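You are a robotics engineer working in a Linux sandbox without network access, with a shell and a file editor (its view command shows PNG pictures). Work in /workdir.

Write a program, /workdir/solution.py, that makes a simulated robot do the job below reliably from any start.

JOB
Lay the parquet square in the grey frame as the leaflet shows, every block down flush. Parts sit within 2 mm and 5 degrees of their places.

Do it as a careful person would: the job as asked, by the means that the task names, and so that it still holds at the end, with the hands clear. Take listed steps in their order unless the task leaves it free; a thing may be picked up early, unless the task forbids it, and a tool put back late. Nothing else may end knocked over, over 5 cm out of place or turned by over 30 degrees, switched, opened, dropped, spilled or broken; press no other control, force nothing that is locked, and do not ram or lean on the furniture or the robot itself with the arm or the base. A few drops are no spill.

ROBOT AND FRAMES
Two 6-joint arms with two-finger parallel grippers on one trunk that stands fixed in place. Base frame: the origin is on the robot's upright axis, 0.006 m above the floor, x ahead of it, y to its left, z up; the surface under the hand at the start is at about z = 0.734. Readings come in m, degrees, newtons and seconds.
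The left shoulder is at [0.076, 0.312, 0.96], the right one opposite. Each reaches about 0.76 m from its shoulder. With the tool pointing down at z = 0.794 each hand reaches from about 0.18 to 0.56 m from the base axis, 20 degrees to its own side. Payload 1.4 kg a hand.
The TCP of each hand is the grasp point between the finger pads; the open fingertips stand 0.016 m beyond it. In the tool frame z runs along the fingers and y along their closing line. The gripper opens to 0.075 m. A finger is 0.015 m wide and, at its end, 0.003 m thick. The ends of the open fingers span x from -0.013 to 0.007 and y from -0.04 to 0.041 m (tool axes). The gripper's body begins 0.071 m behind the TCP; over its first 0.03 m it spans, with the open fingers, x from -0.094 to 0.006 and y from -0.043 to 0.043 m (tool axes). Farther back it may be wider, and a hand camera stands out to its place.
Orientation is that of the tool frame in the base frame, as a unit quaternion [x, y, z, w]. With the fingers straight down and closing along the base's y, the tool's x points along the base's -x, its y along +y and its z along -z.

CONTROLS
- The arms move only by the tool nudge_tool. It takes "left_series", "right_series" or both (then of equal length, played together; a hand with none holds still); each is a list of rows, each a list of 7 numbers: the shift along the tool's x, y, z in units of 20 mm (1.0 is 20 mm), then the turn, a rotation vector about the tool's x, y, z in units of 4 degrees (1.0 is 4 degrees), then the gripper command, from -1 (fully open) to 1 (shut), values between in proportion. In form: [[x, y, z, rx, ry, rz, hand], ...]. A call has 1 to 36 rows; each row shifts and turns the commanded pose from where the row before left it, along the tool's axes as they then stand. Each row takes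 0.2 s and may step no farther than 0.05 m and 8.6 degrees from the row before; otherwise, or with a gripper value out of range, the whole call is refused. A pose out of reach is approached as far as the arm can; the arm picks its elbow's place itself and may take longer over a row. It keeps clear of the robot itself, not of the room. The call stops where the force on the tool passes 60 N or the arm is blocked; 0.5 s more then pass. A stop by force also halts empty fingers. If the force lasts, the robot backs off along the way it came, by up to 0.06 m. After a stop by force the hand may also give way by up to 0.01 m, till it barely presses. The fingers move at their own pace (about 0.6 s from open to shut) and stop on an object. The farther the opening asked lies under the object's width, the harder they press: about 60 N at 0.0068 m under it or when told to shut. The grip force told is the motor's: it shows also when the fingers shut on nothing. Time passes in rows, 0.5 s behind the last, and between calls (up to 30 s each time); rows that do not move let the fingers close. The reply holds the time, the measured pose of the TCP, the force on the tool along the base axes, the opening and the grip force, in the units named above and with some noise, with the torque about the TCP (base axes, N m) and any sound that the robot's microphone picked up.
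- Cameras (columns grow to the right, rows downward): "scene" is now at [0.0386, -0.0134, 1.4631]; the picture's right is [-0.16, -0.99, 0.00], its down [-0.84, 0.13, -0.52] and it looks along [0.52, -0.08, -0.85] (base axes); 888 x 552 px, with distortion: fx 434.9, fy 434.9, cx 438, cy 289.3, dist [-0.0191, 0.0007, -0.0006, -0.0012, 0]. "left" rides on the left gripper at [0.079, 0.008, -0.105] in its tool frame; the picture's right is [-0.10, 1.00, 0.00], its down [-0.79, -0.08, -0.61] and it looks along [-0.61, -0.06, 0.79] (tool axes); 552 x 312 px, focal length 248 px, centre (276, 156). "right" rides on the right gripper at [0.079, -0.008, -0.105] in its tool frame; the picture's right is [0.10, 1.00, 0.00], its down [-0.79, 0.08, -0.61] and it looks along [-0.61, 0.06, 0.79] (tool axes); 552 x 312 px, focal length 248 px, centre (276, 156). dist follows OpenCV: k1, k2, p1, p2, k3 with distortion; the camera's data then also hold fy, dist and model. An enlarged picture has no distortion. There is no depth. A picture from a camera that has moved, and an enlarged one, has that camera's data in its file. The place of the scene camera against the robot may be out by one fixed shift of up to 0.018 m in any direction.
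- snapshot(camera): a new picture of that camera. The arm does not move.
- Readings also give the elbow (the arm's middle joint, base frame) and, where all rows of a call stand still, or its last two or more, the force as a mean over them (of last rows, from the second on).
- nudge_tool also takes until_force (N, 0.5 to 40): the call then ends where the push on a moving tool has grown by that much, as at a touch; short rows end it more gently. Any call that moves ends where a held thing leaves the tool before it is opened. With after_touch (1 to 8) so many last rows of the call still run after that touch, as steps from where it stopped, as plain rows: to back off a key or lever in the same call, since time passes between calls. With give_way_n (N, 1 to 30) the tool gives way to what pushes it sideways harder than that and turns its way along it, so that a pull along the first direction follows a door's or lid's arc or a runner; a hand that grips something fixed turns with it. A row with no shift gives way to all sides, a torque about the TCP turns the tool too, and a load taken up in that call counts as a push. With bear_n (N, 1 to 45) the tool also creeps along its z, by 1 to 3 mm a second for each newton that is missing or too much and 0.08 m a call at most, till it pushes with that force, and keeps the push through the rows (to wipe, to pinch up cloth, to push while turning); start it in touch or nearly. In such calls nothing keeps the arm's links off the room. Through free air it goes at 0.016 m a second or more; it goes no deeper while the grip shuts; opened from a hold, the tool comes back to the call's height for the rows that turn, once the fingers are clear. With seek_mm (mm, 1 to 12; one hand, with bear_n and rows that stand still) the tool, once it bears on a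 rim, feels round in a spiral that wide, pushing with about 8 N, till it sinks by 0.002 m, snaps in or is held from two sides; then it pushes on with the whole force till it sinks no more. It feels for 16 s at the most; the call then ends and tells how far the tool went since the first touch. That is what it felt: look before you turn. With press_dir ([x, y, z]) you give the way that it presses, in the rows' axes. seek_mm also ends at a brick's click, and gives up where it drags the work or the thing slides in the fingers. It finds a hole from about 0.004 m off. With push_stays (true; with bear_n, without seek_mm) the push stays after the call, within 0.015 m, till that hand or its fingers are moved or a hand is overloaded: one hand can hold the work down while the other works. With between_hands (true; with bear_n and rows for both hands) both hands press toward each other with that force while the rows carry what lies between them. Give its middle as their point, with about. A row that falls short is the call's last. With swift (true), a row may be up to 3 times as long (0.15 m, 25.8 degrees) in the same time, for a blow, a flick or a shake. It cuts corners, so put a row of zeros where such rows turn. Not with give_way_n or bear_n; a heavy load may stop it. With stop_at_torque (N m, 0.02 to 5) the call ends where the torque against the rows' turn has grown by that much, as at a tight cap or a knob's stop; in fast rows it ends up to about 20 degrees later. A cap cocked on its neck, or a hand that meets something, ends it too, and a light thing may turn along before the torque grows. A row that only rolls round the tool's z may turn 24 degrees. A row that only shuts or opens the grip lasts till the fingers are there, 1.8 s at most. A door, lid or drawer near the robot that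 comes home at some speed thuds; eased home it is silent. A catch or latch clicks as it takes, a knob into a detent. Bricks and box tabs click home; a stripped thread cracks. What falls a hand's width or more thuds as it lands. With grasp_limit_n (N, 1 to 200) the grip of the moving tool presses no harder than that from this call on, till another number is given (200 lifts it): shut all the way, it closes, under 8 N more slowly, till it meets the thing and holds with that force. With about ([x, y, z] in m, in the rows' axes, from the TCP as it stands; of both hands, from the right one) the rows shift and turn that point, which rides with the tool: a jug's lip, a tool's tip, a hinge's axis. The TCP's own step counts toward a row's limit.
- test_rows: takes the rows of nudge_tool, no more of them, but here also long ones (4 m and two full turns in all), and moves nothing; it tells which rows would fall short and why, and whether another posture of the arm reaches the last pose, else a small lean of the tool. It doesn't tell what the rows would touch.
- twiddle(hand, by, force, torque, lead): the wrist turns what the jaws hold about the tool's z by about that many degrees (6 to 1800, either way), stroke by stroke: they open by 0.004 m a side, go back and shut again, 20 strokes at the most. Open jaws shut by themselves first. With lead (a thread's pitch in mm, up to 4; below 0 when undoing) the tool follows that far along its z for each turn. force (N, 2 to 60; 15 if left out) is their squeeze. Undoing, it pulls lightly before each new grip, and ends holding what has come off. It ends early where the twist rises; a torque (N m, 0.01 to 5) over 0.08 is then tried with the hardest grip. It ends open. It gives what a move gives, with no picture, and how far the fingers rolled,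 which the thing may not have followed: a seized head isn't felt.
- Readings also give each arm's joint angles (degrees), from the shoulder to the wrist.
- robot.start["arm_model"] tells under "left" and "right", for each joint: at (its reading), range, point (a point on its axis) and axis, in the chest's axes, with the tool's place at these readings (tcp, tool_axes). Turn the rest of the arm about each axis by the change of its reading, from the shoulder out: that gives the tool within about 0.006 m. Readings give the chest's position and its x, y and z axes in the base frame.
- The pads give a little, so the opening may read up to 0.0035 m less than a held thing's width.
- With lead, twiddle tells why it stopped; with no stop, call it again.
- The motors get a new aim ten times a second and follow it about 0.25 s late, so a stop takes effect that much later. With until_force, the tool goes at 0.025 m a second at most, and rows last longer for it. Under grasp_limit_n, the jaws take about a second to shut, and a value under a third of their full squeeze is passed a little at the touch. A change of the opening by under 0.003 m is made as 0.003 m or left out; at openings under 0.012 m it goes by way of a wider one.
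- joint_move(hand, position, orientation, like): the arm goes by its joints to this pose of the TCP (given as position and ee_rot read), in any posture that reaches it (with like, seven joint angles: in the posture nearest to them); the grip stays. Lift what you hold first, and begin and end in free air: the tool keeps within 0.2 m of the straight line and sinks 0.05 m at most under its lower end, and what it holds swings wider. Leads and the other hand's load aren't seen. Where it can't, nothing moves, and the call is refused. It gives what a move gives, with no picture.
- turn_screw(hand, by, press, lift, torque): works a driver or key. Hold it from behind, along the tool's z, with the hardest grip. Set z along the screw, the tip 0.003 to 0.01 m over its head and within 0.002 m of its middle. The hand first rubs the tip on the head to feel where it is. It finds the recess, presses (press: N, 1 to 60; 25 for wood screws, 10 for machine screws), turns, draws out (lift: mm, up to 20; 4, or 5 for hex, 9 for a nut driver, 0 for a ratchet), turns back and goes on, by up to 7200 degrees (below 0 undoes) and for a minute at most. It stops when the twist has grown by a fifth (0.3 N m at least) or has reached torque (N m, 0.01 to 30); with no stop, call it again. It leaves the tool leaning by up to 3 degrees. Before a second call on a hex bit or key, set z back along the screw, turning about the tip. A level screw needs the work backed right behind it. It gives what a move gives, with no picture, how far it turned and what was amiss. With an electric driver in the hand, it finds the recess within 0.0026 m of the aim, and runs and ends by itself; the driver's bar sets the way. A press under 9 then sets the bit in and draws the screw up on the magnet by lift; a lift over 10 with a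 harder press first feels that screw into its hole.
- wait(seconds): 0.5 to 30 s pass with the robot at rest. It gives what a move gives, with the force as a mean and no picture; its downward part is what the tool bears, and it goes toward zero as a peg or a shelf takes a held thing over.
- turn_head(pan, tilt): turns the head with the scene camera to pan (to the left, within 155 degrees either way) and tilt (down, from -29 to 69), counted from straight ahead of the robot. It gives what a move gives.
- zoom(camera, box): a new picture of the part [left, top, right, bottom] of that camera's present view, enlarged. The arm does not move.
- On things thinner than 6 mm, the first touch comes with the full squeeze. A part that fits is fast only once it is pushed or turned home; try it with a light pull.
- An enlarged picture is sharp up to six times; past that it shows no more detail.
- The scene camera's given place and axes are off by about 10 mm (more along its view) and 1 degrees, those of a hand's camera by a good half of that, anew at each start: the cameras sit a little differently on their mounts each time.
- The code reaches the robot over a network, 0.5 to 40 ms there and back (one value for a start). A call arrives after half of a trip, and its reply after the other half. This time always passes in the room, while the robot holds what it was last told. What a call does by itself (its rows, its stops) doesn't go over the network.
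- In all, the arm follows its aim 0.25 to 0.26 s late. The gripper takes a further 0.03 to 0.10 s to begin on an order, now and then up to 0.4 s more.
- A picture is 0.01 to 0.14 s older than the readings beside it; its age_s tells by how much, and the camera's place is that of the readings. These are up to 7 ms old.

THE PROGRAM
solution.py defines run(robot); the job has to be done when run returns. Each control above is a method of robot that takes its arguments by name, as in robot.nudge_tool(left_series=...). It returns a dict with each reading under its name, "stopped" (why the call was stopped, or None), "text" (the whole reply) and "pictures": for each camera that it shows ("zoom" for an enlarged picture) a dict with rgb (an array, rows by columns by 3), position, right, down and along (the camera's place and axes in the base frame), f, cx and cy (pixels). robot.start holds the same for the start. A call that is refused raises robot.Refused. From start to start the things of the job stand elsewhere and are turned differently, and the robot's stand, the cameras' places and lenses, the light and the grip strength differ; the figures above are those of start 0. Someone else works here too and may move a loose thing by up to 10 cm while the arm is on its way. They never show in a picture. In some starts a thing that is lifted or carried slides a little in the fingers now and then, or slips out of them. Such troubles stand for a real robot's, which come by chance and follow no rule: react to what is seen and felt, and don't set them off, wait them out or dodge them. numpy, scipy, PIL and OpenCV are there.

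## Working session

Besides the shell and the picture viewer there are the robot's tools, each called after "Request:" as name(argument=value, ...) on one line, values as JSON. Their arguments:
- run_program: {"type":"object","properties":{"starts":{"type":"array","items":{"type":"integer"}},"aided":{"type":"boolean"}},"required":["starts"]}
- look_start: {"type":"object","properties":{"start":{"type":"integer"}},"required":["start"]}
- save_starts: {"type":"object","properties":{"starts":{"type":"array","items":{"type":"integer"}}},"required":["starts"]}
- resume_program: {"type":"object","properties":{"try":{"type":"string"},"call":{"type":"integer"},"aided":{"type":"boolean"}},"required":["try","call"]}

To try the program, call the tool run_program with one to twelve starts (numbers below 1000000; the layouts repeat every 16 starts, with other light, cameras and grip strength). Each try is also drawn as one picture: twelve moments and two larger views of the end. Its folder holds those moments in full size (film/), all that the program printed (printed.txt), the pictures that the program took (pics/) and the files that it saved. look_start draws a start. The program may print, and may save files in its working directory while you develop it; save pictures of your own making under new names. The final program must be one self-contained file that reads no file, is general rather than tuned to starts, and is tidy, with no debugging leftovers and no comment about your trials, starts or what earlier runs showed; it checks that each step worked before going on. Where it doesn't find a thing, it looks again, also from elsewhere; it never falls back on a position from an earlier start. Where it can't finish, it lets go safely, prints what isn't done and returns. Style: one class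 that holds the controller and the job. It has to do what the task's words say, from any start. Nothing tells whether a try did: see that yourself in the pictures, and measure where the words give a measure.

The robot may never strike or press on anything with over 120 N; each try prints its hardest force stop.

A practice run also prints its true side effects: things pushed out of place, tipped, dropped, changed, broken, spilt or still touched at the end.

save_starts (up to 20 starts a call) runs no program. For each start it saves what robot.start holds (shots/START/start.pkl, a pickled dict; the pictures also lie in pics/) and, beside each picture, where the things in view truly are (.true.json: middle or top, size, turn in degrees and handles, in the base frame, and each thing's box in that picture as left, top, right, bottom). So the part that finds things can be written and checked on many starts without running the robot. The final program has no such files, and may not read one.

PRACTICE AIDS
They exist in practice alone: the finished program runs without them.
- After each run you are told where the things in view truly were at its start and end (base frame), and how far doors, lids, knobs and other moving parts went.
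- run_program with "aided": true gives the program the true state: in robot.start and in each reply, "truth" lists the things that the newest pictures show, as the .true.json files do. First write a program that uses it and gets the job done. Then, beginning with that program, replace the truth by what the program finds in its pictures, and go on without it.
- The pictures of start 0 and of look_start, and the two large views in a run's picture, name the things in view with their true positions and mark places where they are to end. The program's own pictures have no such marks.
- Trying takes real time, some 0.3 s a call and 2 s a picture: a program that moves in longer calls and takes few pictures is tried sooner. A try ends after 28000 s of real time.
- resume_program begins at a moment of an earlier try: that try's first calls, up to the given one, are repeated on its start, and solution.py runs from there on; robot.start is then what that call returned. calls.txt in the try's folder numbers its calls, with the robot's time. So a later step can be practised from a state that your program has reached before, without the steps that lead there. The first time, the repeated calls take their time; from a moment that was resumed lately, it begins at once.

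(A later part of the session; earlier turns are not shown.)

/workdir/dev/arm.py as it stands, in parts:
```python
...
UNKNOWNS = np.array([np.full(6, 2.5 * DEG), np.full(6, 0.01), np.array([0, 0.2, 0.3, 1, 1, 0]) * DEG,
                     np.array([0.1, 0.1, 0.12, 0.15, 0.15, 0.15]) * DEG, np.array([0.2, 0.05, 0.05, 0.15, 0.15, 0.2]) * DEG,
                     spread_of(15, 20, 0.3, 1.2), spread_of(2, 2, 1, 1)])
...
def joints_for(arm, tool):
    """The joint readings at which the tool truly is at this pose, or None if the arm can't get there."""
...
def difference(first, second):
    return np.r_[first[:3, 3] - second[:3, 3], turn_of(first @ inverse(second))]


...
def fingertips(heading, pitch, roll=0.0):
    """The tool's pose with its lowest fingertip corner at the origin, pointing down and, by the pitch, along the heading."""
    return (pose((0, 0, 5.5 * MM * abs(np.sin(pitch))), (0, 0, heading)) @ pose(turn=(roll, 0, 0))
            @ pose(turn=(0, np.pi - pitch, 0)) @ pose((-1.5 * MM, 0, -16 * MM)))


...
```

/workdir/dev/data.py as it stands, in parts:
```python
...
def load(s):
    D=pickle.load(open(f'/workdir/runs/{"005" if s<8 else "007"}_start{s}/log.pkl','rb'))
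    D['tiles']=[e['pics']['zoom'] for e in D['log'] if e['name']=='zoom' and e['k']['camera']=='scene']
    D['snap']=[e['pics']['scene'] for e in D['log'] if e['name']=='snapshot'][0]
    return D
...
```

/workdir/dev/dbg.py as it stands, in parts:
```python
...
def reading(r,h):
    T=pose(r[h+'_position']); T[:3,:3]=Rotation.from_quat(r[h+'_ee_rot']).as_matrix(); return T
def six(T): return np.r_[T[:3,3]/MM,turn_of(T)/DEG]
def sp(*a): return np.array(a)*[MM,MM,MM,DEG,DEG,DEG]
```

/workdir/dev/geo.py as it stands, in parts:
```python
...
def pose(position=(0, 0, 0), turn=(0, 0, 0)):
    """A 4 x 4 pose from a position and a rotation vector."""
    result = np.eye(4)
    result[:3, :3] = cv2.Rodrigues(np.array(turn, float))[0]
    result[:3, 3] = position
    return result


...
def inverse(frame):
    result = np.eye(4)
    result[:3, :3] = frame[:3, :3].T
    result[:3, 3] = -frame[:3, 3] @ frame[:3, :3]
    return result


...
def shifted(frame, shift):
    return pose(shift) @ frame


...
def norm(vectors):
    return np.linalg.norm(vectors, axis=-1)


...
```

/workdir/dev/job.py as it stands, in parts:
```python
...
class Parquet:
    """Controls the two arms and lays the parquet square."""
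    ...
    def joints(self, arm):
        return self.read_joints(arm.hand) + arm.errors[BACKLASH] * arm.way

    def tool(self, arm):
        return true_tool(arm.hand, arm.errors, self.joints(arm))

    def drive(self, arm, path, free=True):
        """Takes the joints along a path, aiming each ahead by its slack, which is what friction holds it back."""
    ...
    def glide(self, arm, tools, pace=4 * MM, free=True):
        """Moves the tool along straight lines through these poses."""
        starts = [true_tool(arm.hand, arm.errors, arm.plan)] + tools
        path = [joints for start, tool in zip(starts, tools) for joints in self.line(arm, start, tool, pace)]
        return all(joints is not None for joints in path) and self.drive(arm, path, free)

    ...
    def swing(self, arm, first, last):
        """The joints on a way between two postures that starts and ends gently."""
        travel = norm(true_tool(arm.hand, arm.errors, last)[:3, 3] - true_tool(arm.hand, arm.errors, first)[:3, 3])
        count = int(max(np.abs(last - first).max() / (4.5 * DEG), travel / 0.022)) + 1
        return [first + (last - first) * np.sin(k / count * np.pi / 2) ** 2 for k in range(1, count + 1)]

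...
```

```bash
cd /workdir && cat > tmp/n.py <<'E'
import sys; sys.path.insert(0,'/workdir/dev')
from dbg import *
D=pickle.load(open('runs/012_start3/log.pkl','rb'))['log']
L=[e for e in D if e['tag']=='jdith']
R=[reading(e['r'],'right') for e in L]
for r in R: print(six(inverse(R[0])@r))
rows=np.array(L[1]['k']['right_series']); print(rows.round(3))
def comp(rows,f):
    T=np.eye(4)
    for r in rows: T=T@f(r[:3]*.02,r[3:6]*4*DEG)
    return six(T)
print('plain',comp(rows,pose))
for n in (1,2,3): print('round',n,comp(rows.round(n),pose))
print('turn first',comp(rows,lambda s,t:pose(turn=t)@pose(s)))
print('half',comp(rows,lambda s,t:pose(turn=t/2)@pose(s)@pose(turn=t/2)))
print('clip',comp(np.clip(rows,-1,1),pose))
L=[e for e in D if e['tag']=='big']
print(np.array(L[1]['k']['right_series']).round(3))
for e in L: print(e['r']['right_position'],e['r']['stopped'])
E
python3 tmp/n.py; sed -n 1,8p runs/012_start3/calls.txt | cut -c1-400
```

```text
[0. 0. 0. 0. 0. 0.]
[ 1.1  -0.6   0.6   0.23  0.    0.12]
[ 1.9  -0.8   1.21  0.23  0.11  0.12]
[ 0.79 -0.6   1.7   0.23  0.11  0.  ]
[ 1.   -1.    1.5   0.34  0.11  0.  ]
[ 0.49 -1.1   1.8   0.23  0.    0.12]
[ 0.69 -1.    2.    0.34  0.11  0.12]
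[ 0.69 -0.6   2.1   0.23  0.11  0.  ]
[ 1.49 -1.4   2.51  0.34  0.23  0.  ]
[ 0.89 -0.6   2.7   0.23  0.11  0.  ]
[ 1.59 -1.5   3.31  0.34  0.34  0.12]
[ 0.99 -2.6   2.9   0.34  0.23  0.12]
[[ 0.13  0.08  0.37  0.48  0.34  0.12 -1.  ]
 [-0.23 -0.18 -0.69 -0.89 -0.64 -0.24 -1.  ]
 [ 0.22  0.12  0.6   0.77  0.56  0.21 -1.  ]
 [-0.17 -0.13 -0.51 -0.65 -0.47 -0.18 -1.  ]
 [ 0.15  0.09  0.41  0.53  0.39  0.15 -1.  ]
 [-0.11 -0.08 -0.32 -0.41 -0.3  -0.11 -1.  ]
 [ 0.08  0.05  0.23  0.29  0.21  0.08 -1.  ]
 [-0.05 -0.03 -0.14 -0.18 -0.13 -0.05 -1.  ]
 [ 0.01  0.01  0.04  0.06  0.04  0.02 -1.  ]]
plain [-0.  0. -0.  0. -0.  0.]
round 1 [-0.92 -0.69  0.01  0.    0.   -0.  ]
round 2 [ 0.07 -0.11 -0.18 -0.    0.   -0.  ]
round 3 [-0.01  0.   -0.04 -0.   -0.   -0.  ]
turn first [ 1.86 -2.56 -0.05  0.   -0.    0.  ]
half [ 0.93 -1.28 -0.03  0.   -0.    0.  ]
clip [-0.  0. -0.  0. -0.  0.]
[[ 0.   1.2 -1.5  0.   0.   0.  -1. ]
 [ 0.   0.  -1.5  0.   0.   0.  -1. ]
 [ 0.   0.  -1.5  0.   0.   0.  -1. ]
 [-1.2  0.  -1.5  0.   0.   0.  -1. ]
 [ 0.6 -0.6  0.   0.   0.   0.  -1. ]
 [ 0.6 -0.6  1.5  0.   0.   0.  -1. ]
 [ 0.   0.   1.5  0.   0.   0.  -1. ]
 [ 0.   0.   1.5  0.   0.   0.  -1. ]
 [ 0.   0.   0.9  0.   0.   0.  -1. ]
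 [ 0.   0.   0.3  0.   0.   0.  -1. ]
 [ 0.   0.   0.3  0.   0.   0.  -1. ]]
[0.4309, -0.127, 0.9648] None
[0.43, -0.1262, 0.9661] None
[0.43, -0.1257, 0.9662] None
[0.4291, -0.1238, 0.9665] None
[0.4283, -0.1216, 0.9664] None
[0.4277, -0.1208, 0.9664] None
[0.4266, -0.1185, 0.9666] None
[0.4253, -0.1162, 0.9667] None
1 2.1 s nudge_tool
2 4.5 s nudge_tool
3 6.8 s nudge_tool
4 9.1 s nudge_tool
5 11.5 s nudge_tool
6 13.8 s nudge_tool
7 16.1 s nudge_tool
8 18.5 s nudge_tool
```

```bash
cd /workdir && tail -11 runs/012_start3/calls.txt; cat > tmp/n.py <<'E'
import sys; sys.path.insert(0,'/workdir/dev')
from dbg import *
D=pickle.load(open('runs/012_start3/log.pkl','rb'))['log']
print(D[-9]['r']); print(D[-8]['r'])
D=pickle.load(open('runs/010_start14/log.pkl','rb'))['log']
print(D[45][2]['text'])
E
python3 tmp/n.py
```

```text
61 107.1 s nudge_tool
62 109.1 s nudge_tool
63 111.0 s nudge_tool
64 112.3 s nudge_tool
65 113.0 s nudge_tool
66 113.8 s nudge_tool
67 114.5 s nudge_tool
68 115.2 s nudge_tool
69 116.0 s nudge_tool
70 116.7 s nudge_tool
71 117.4 s nudge_tool
{'stopped': None, 'time_s': 111.0, 'left_position': [0.3015, 0.3942, 0.9661], 'left_ee_rot': [-0.002, 1.0, 0.008, -0.01], 'left_ft_force': [0.0, -0.1, 0.6], 'left_moment': [0.03, 0.0, 0.01], 'left_finger_gap': 0.075, 'left_finger_force': 0.1, 'left_joint angles': [-17.6, 7.0, 0.0, 100.5, 73.2, 91.2, -17.5], 'left_elbow': [0.1099, 0.3162, 1.2219], 'right_position': [0.4183, -0.1508, 0.8589], 'right_ee_rot': [0.002, 1.0, -0.003, -0.004], 'right_ft_force': [2.1, 0.3, -0.2], 'right_moment': [-0.01, -0.01, -0.02], 'right_finger_gap': 0.075, 'right_finger_force': 0.0, 'right_joint angles': [20.4, 39.5, 0.0, 79.2, 61.8, 90.1, 20.5], 'right_elbow': [0.2358, -0.2349, 1.1639], "right joints allow a turn about the tool's z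 of": [100.0, -140.0], 'chest position': [-0.0001, 0.0002, 0.9601], 'chest axes': [[1.0, 0.0, 0.0], [0.0, 1.0, 0.0], [0.0, 0.0, 1.0]], 'head pan, tilt': [-12.1, 60.8]}
{'stopped': None, 'time_s': 112.3, 'left_position': [0.3015, 0.3942, 0.9661], 'left_ee_rot': [-0.002, 1.0, 0.008, -0.01], 'left_ft_force': [-0.7, -0.6, -0.9], 'left_moment': [-0.01, 0.0, 0.0], 'left_finger_gap': 0.075, 'left_finger_force': 0.1, 'left_joint angles': [-17.6, 7.0, 0.0, 100.5, 73.2, 91.2, -17.5], 'left_elbow': [0.1099, 0.3162, 1.2219], 'right_position': [0.4309, -0.127, 0.9648], 'right_ee_rot': [-0.001, 1.0, 0.002, 0.007], 'right_ft_force': [-1.9, -1.4, -0.6], 'right_moment': [0.03, -0.04, -0.02], 'right_finger_gap': 0.075, 'right_finger_force': 0.1, 'right_joint angles': [22.7, 42.8, 0.0, 49.0, 87.4, 90.1, 22.6], 'right_elbow': [0.244, -0.2231, 1.154], 'right hand out of reach, approached as far as the arm can': 'row 4 (row 4: joint 4 at its end (1 is at the shoulder); short by 0.021 m and 0.0 degrees)', "right joints allow a turn about the tool's z of": [90.0, -140.0], 'chest position': [-0.0001, 0.0002, 0.9601], 'chest axes': [[1.0, 0.0, 0.0], [0.0, 1.0, 0.0], [0.0, 0.0, 1.0]], 'head pan, tilt': [-12.1, 60.8]}
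time_s: 83.5
left_position: [0.0359, 0.5514, 0.9797]
left_ee_rot: [0.736, -0.677, -0.001, -0.002]
left_ft_force: [0.9, 0.6, -0.7]
left_moment: [0.01, -0.03, 0.04]
left_finger_gap: 0.0229
left_finger_force: 0.1
left_joint angles: [-95.4, 5.1, 0.0, 99.3, 75.4, 89.9, -0.6]
left_elbow: [0.056, 0.343, 1.2229]
right_position: [0.4516, -0.3744, 0.773]
right_ee_rot: [-0.127, 0.992, -0.01, -0.013]
right_ft_force: [1.7, -0.6, -0.9]
right_moment: [-0.02, 0.03, -0.02]
right_finger_gap: 0.052
right_finger_force: 0.0
right_joint angles: [-7.7, 49.6, 0.0, 82.3, 49.2, 91.6, -22.3]
right_elbow: [0.279, -0.3299, 1.1309]
right joints allow a turn about the tool's z of: [140.0, -90.0]
chest position: [0.0, -0.0002, 0.9601]
chest axes: [[1.0, 0.0, 0.0], [0.0, 1.0, 0.0], [0.0, 0.0, 1.0]]
head pan, tilt: [3.6, 58.1]
```

```bash
cd /workdir
cat > solution.py <<'E'
import sys,pickle; sys.path.insert(0,'/workdir/dev')
from job import *
def run(robot):
    j=Parquet(robot); a=j.arms[1]; out=[]
    def v1(T):
        s=a.slack; w=a.way; T=shifted(j.tool(a),T[:3,3]-j.tool(a)[:3,3])
        Ps=[shifted(T,x) for x in [(0,.006,.01),(.006,.006,.02),(.003,.003,.02),(0,0,.015),(0,0,.01),(0,0,.005),(0,0,0)]]
        a.aim=a.plan; a.slack=0*s
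        j.drive(a,[joints_for(a,P) for P in Ps]); a.slack=s; a.aim=a.plan+a.way*s
    def v2(T):
        q=joints_for(a,T); u=joints_for(a,shifted(T,UP*.016)); d=q-u
        way=np.where(np.abs(d)>.01*DEG,np.sign(d),1); b=u-way*np.array([.8,.5,.5,1.5,1.5,2])*DEG
        j.drive(a,[(a.plan+u)/2,u,b,b,(b+u)/2,u]+[u+d*k/4 for k in (1,2,3,4)])
    def v3(T,n=5,amp=2.5):
        q=joints_for(a,T)
        c=[joints_for(a,shifted(T@pose((0,0,.026),np.array(t)*amp*DEG)@pose((0,0,-.026)),UP*.016)) for t in itertools.product((-1,0,1),repeat=3)]
        u=max((x for x in c if x is not None),key=lambda u:np.min(np.abs(u-q)/np.array([.5,1,1,1,1,1])))
        j.drive(a,[a.plan+(u-a.plan)*k/3 for k in (1,2,3)]+[u+(q-u)*k/n for k in range(1,n+1)])
    def v4(T): v3(T,2)
    def v5(T): v3(T,10)
    a.slack=np.array([.4,.85,.45,.45,.5,.4])*DEG
    for p,(x,y,hd,pt) in enumerate([(.42,-.1,0,0),(.5,-.05,90,23),(.56,0,0,30),(.33,-.2,-80,0)]):
        for name,v in (('v1',v1),('v2',v2),('v3',v3),('v4',v4),('v5',v5)):
            T=pose((x,y,.84))@fingertips(hd*DEG,pt*DEG)
            j.drive(a,j.swing(a,a.plan,joints_for(a,shifted(T,(-.03,-.03,.02)))))
            j.glide(a,[shifted(T,UP*.016)],.012)
            for k in range(7):
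                X=shifted(T,-UP*.006*(k==6))
                v(X); out.append((p,name,k,difference(j.tool(a)@pose((0,0,.026)),X@pose((0,0,.026))),j.joints(a)-joints_for(a,X),[x for x in j.reading if 'reach' in x]))
    pickle.dump(out,open('out.pkl','wb'))
E
cat > tmp/n.py <<'E'
import sys; sys.path.insert(0,'/workdir/dev')
from job import *
a=Record(hand='right',errors=0*UNKNOWNS,from_map=np.eye(4),from_tool=np.eye(4))
for x,y,hd,pt in [(.42,-.1,0,0),(.5,-.05,90,23),(.56,0,0,30),(.33,-.2,-80,0)]:
    for z in (.834,.86): print(joints_for(a,pose((x,y,z))@fingertips(hd*DEG,pt*DEG))/DEG)
E
python3 tmp/n.py; python3 -c "
import pickle,sys; sys.path.insert(0,'dev'); F=pickle.load(open('tmp/frames.pkl','rb')); print(type(F)); 
for k in range(16): print(k,(F[k].pose if hasattr(F[k],'pose') else F[k])[:3,3].round(3))"
```

```text
[2.62533561e+01 4.49013091e+01 7.18491753e+01 6.32495156e+01
 3.10377978e-15 2.62533561e+01]
[2.62533561e+01 4.36697751e+01 6.79888335e+01 6.83413914e+01
 3.10377978e-15 2.62533561e+01]
[ 26.63300384  51.90467353  58.3321456   58.98967248 -20.44285857
 -61.41881962]
[ 26.63300384  51.35555525  53.41227984  64.45865653 -20.44285857
 -61.41881962]
[33.79293808 62.96995751 39.85554951 51.54239652 16.14663632 30.09653423]
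[33.79293808 64.13844866 31.66068333 58.56877156 16.14663632 30.09653423]
[1.12328047e+01 1.02268895e+01 1.24425966e+02 4.53471446e+01
 7.01508513e-15 9.12328047e+01]
[1.12328047e+01 7.44329355e+00 1.21035655e+02 5.15210510e+01
 7.01508513e-15 9.12328047e+01]
<class 'dict'>
0 [ 0.537 -0.053  0.734]
1 [ 0.513 -0.181  0.723]
2 [0.461 0.145 0.755]
3 [ 0.428 -0.162  0.744]
4 [ 0.523 -0.057  0.74 ]
5 [ 0.473 -0.128  0.762]
6 [ 0.431 -0.169  0.736]
7 [ 0.485 -0.082  0.755]
8 [0.467 0.032 0.75 ]
9 [0.41  0.046 0.735]
10 [0.425 0.054 0.752]
11 [ 0.543 -0.081  0.748]
12 [ 0.401 -0.107  0.789]
13 [0.473 0.015 0.757]
14 [ 0.418 -0.022  0.761]
15 [ 0.529 -0.055  0.768]
```

Request:
run_program(starts=[0,11], aided=true)

```text
start 0: the program crashed; ended at 195 s after 92 calls; force stops 0; side effects: none; picture: runs/013_start0/film.png
truly, at the start (base frame, m): oak border middle [0.346, -0.052, 0.744], turned 79.0 degrees; oak border middle [0.467, -0.265, 0.744], turned 4.0 degrees; oak border middle [0.44, -0.384, 0.744], turned -14.0 degrees; oak border middle [0.549, -0.488, 0.744], turned 173.0 degrees; walnut strip middle [0.659, 0.163, 0.744], turned -5.0 degrees; walnut strip middle [0.511, 0.104, 0.744], turned -2.0 degrees; walnut strip middle [0.586, 0.29, 0.744], turned -36.0 degrees; walnut strip middle [0.567, 0.423, 0.744], turned 124.0 degrees; maple block middle [0.381, 0.158, 0.744], turned 154.0 degrees; maple block middle [0.421, 0.431, 0.744], turned 12.0 degrees; maple block middle [0.679, 0.38, 0.744], turned -158.0 degrees; maple block middle [0.454, 0.297, 0.744], turned 109.0 degrees; cherry square middle [0.509, 0.195, 0.744], turned 42.0 degrees; stripped gear middle [0.427, 0.746, 0.738], turned -65.0 degrees; blue tray middle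 [0.55, 0.666, 0.747], turned -99.0 degrees
truly, at the end (base frame, m): oak border middle [0.346, -0.052, 0.744], turned 79.0 degrees; oak border middle [0.44, -0.384, 0.744], turned -14.0 degrees; oak border middle [0.549, -0.488, 0.744], turned 173.0 degrees; walnut strip middle [0.659, 0.163, 0.744], turned -5.0 degrees; walnut strip middle [0.511, 0.104, 0.744], turned -2.0 degrees; walnut strip middle [0.586, 0.29, 0.744], turned -36.0 degrees; walnut strip middle [0.567, 0.423, 0.744], turned 124.0 degrees; maple block middle [0.381, 0.158, 0.744], turned 154.0 degrees; maple block middle [0.421, 0.431, 0.744], turned 12.0 degrees; maple block middle [0.679, 0.38, 0.744], turned -158.0 degrees; maple block middle [0.454, 0.297, 0.744], turned 109.0 degrees; cherry square middle [0.509, 0.195, 0.744], turned 42.0 degrees; leaflet middle [0.814, -0.138, 0.867], turned -83.0 degrees; stripped gear middle [0.427, 0.746, 0.738], turned -65.0 degrees; blue tray middle [0.55, 0.666, 0.747], turned -99.0 degrees
Traceback (most recent call last):
  File "solution.py", line 29, in run
    v(X); out.append((p,name,k,difference(j.tool(a)@pose((0,0,.026)),X@pose((0,0,.026))),j.joints(a)-joints_for(a,X),[x for x in j.reading if 'reach' in x]))
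    ~^^^
  File "solution.py", line 9, in v1
    j.drive(a,[joints_for(a,P) for P in Ps]); a.slack=s; a.aim=a.plan+a.way*s
    ~~~~~~~^^^^^^^^^^^^^^^^^^^^^^^^^^^^^^^^^
  File "/workdir/dev/job.py", line 56, in drive
    moving = np.abs(joints - arm.plan) > 0.002 * DEG
                    ~~~~~~~^~~~~~~~~~
TypeError: unsupported operand type(s) for -: 'NoneType' and 'float'

start 11: the program crashed; ended at 195 s after 92 calls; force stops 0; side effects: none; picture: runs/013_start11/film.png
truly, at the start (base frame, m): oak border middle [0.479, -0.28, 0.752], turned 8.0 degrees; oak border middle [0.455, -0.364, 0.752], turned 1.0 degrees; oak border middle [0.512, -0.427, 0.752], turned -2.0 degrees; oak border middle [0.574, -0.52, 0.752], turned -8.0 degrees; walnut strip middle [0.51, 0.127, 0.752], turned -86.0 degrees; walnut strip middle [0.712, 0.234, 0.752], turned 9.0 degrees; walnut strip middle [0.55, 0.268, 0.752], turned -173.0 degrees; walnut strip middle [0.548, 0.352, 0.752], turned -10.0 degrees; maple block middle [0.517, 0.464, 0.752], turned 95.0 degrees; maple block middle [0.405, 0.233, 0.752], turned 27.0 degrees; maple block middle [0.422, 0.384, 0.752], turned -149.0 degrees; maple block middle [0.683, 0.128, 0.752], turned 20.0 degrees; cherry square middle [0.382, 0.077, 0.752], turned 57.0 degrees; stripped gear middle [0.392, 0.699, 0.747], turned -61.0 degrees; blue tray middle [0.521, 0.626, 0.755], turned -95.0 degrees
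truly, at the end (base frame, m): oak border middle [0.455, -0.364, 0.752], turned 1.0 degrees; oak border middle [0.512, -0.427, 0.752], turned -2.0 degrees; oak border middle [0.574, -0.52, 0.752], turned -8.0 degrees; walnut strip middle [0.51, 0.127, 0.752], turned -86.0 degrees; walnut strip middle [0.712, 0.234, 0.752], turned 9.0 degrees; walnut strip middle [0.55, 0.268, 0.752], turned -173.0 degrees; walnut strip middle [0.548, 0.352, 0.752], turned -10.0 degrees; maple block middle [0.517, 0.464, 0.752], turned 95.0 degrees; maple block middle [0.405, 0.233, 0.752], turned 27.0 degrees; maple block middle [0.422, 0.384, 0.752], turned -149.0 degrees; maple block middle [0.683, 0.128, 0.752], turned 20.0 degrees; cherry square middle [0.382, 0.077, 0.752], turned 57.0 degrees; leaflet middle [0.856, -0.1, 0.875], turned -85.0 degrees; stripped gear middle [0.392, 0.699, 0.747], turned -61.0 degrees; blue tray middle [0.521, 0.626, 0.755], turned -95.0 degrees
Traceback (most recent call last):
  File "solution.py", line 29, in run
    v(X); out.append((p,name,k,difference(j.tool(a)@pose((0,0,.026)),X@pose((0,0,.026))),j.joints(a)-joints_for(a,X),[x for x in j.reading if 'reach' in x]))
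    ~^^^
  File "solution.py", line 9, in v1
    j.drive(a,[joints_for(a,P) for P in Ps]); a.slack=s; a.aim=a.plan+a.way*s
    ~~~~~~~^^^^^^^^^^^^^^^^^^^^^^^^^^^^^^^^^
  File "/workdir/dev/job.py", line 56, in drive
    moving = np.abs(joints - arm.plan) > 0.002 * DEG
                    ~~~~~~~^~~~~~~~~~
TypeError: unsupported operand type(s) for -: 'NoneType' and 'float'
```

```bash
cd /workdir && sed -i 's/(.56,0,0,30)/(.54,-.03,0,30)/' solution.py
```

```text
(no output)
```

Request:
run_program(starts=[0,11], aided=true)

```text
start 0: the program ran to its end; ended at 379 s after 180 calls; force stops 0; side effects: none; picture: runs/014_start0/film.png
truly, at the start (base frame, m): oak border middle [0.346, -0.052, 0.744], turned 79.0 degrees; oak border middle [0.467, -0.265, 0.744], turned 4.0 degrees; oak border middle [0.44, -0.384, 0.744], turned -14.0 degrees; oak border middle [0.549, -0.488, 0.744], turned 173.0 degrees; walnut strip middle [0.659, 0.163, 0.744], turned -5.0 degrees; walnut strip middle [0.511, 0.104, 0.744], turned -2.0 degrees; walnut strip middle [0.586, 0.29, 0.744], turned -36.0 degrees; walnut strip middle [0.567, 0.423, 0.744], turned 124.0 degrees; maple block middle [0.381, 0.158, 0.744], turned 154.0 degrees; maple block middle [0.421, 0.431, 0.744], turned 12.0 degrees; maple block middle [0.679, 0.38, 0.744], turned -158.0 degrees; maple block middle [0.454, 0.297, 0.744], turned 109.0 degrees; cherry square middle [0.509, 0.195, 0.744], turned 42.0 degrees; stripped gear middle [0.427, 0.746, 0.738], turned -65.0 degrees; blue tray middle [0.55, 0.666, 0.747], turned -99.0 degrees
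truly, at the end (base frame, m): oak border middle [0.346, -0.052, 0.744], turned 79.0 degrees; oak border middle [0.467, -0.265, 0.744], turned 4.0 degrees; oak border middle [0.44, -0.384, 0.744], turned -14.0 degrees; oak border middle [0.549, -0.488, 0.744], turned 173.0 degrees; walnut strip middle [0.659, 0.163, 0.744], turned -5.0 degrees; walnut strip middle [0.511, 0.104, 0.744], turned -2.0 degrees; walnut strip middle [0.586, 0.29, 0.744], turned -36.0 degrees; walnut strip middle [0.567, 0.423, 0.744], turned 124.0 degrees; maple block middle [0.381, 0.158, 0.744], turned 154.0 degrees; maple block middle [0.421, 0.431, 0.744], turned 12.0 degrees; maple block middle [0.679, 0.38, 0.744], turned -158.0 degrees; maple block middle [0.454, 0.297, 0.744], turned 109.0 degrees; cherry square middle [0.509, 0.195, 0.744], turned 42.0 degrees; stripped gear middle [0.427, 0.746, 0.738], turned -65.0 degrees; blue tray middle [0.55, 0.666, 0.747], turned -99.0 degrees

start 11: the program ran to its end; ended at 379 s after 180 calls; force stops 0; side effects: none; picture: runs/014_start11/film.png
truly, at the start (base frame, m): oak border middle [0.479, -0.28, 0.752], turned 8.0 degrees; oak border middle [0.455, -0.364, 0.752], turned 1.0 degrees; oak border middle [0.512, -0.427, 0.752], turned -2.0 degrees; oak border middle [0.574, -0.52, 0.752], turned -8.0 degrees; walnut strip middle [0.51, 0.127, 0.752], turned -86.0 degrees; walnut strip middle [0.712, 0.234, 0.752], turned 9.0 degrees; walnut strip middle [0.55, 0.268, 0.752], turned -173.0 degrees; walnut strip middle [0.548, 0.352, 0.752], turned -10.0 degrees; maple block middle [0.517, 0.464, 0.752], turned 95.0 degrees; maple block middle [0.405, 0.233, 0.752], turned 27.0 degrees; maple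 block middle [0.422, 0.384, 0.752], turned -149.0 degrees; maple block middle [0.683, 0.128, 0.752], turned 20.0 degrees; cherry square middle [0.382, 0.077, 0.752], turned 57.0 degrees; stripped gear middle [0.392, 0.699, 0.747], turned -61.0 degrees; blue tray middle [0.521, 0.626, 0.755], turned -95.0 degrees
truly, at the end (base frame, m): oak border middle [0.479, -0.28, 0.752], turned 8.0 degrees; oak border middle [0.455, -0.364, 0.752], turned 1.0 degrees; oak border middle [0.512, -0.427, 0.752], turned -2.0 degrees; oak border middle [0.574, -0.52, 0.752], turned -8.0 degrees; walnut strip middle [0.51, 0.127, 0.752], turned -86.0 degrees; walnut strip middle [0.712, 0.234, 0.752], turned 9.0 degrees; walnut strip middle [0.55, 0.268, 0.752], turned -173.0 degrees; walnut strip middle [0.548, 0.352, 0.752], turned -10.0 degrees; maple block middle [0.517, 0.464, 0.752], turned 95.0 degrees; maple block middle [0.405, 0.233, 0.752], turned 27.0 degrees; maple block middle [0.422, 0.384, 0.752], turned -149.0 degrees; maple block middle [0.683, 0.128, 0.752], turned 20.0 degrees; cherry square middle [0.382, 0.077, 0.752], turned 57.0 degrees; stripped gear middle [0.392, 0.699, 0.747], turned -61.0 degrees; blue tray middle [0.521, 0.626, 0.755], turned -95.0 degrees
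```

```bash
cd /workdir && cat > tmp/n.py <<'E'
import sys,glob; sys.path.insert(0,'/workdir/dev')
from dbg import *
O=[pickle.load(open(f,'rb')) for f in sorted(glob.glob(f'runs/{sys.argv[1]}_*/out.pkl'))]
names=sorted({e[1] for e in O[0]})
for n in names:
    for ks in ((0,),(1,),(2,3,4,5),(6,)):
        E=np.array([e[3]/sp(1,1,1,1,1,1) for o in O for e in o if e[1]==n and e[2] in ks]); Q=np.array([e[4]/DEG for o in O for e in o if e[1]==n and e[2] in ks])
        print(n,ks[0],'rms',np.sqrt((E**2).mean(0)),'maxxy %.1f'%norm(E[:,:2]).max(),'q',np.sqrt((Q**2).mean(0)))
print([e[:3] for o in O for e in o if e[5]])
E
python3 tmp/n.py 014
```

```text
v1 0 rms [3.76 1.97 8.76 0.59 1.19 0.21] maxxy 6.3 q [0.38 1.32 1.34 1.24 0.22 0.39]
v1 1 rms [1.67 1.12 1.24 0.66 1.18 0.2 ] maxxy 2.8 q [0.2  1.53 2.92 2.69 0.29 0.29]
v1 2 rms [0.7  0.48 1.24 0.66 1.19 0.19] maxxy 1.9 q [0.12 1.73 3.28 2.89 0.26 0.26]
v1 6 rms [0.94 0.63 1.21 0.68 1.14 0.18] maxxy 2.0 q [0.09 1.59 3.19 2.88 0.28 0.24]
v2 0 rms [0.92 1.3  1.45 0.22 0.22 0.1 ] maxxy 2.8 q [0.16 0.16 0.43 0.45 0.22 0.24]
v2 1 rms [0.73 0.66 1.01 0.2  0.19 0.09] maxxy 1.8 q [0.11 0.22 0.33 0.26 0.16 0.15]
v2 2 rms [0.67 0.48 0.89 0.17 0.2  0.17] maxxy 2.0 q [0.1  0.23 0.41 0.35 0.16 0.2 ]
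v2 6 rms [0.83 0.36 1.61 0.18 0.21 0.23] maxxy 1.8 q [0.1  0.21 0.48 0.35 0.24 0.21]
v3 0 rms [1.29 1.08 2.92 0.37 0.41 0.22] maxxy 2.9 q [0.18 0.62 0.68 0.5  0.28 0.22]
v3 1 rms [0.6  0.74 1.54 0.25 0.25 0.18] maxxy 1.4 q [0.1  0.3  0.47 0.45 0.21 0.21]
v3 2 rms [0.59 0.6  0.84 0.19 0.2  0.18] maxxy 1.7 q [0.11 0.22 0.39 0.35 0.18 0.19]
v3 6 rms [0.39 0.56 0.81 0.26 0.23 0.23] maxxy 1.1 q [0.09 0.36 0.55 0.45 0.2  0.23]
v4 0 rms [1.97 2.05 4.74 0.46 0.81 0.21] maxxy 4.3 q [0.16 0.72 0.63 0.7  0.17 0.17]
v4 1 rms [1.14 0.45 1.78 0.24 0.4  0.17] maxxy 3.1 q [0.09 0.45 0.55 0.47 0.2  0.14]
v4 2 rms [0.71 0.78 1.67 0.25 0.31 0.16] maxxy 2.3 q [0.12 0.35 0.44 0.43 0.18 0.15]
v4 6 rms [0.77 0.58 1.97 0.24 0.24 0.21] maxxy 1.6 q [0.11 0.4  0.57 0.51 0.16 0.19]
v5 0 rms [1.19 1.43 2.09 0.38 0.49 0.2 ] maxxy 3.4 q [0.17 0.61 0.77 0.69 0.32 0.16]
v5 1 rms [0.57 0.32 0.56 0.19 0.17 0.13] maxxy 0.9 q [0.07 0.28 0.55 0.42 0.19 0.13]
v5 2 rms [0.59 0.57 0.98 0.19 0.23 0.19] maxxy 1.8 q [0.09 0.27 0.48 0.41 0.19 0.22]
v5 6 rms [0.82 0.39 0.95 0.26 0.26 0.11] maxxy 2.0 q [0.12 0.25 0.45 0.38 0.26 0.09]
[]
```

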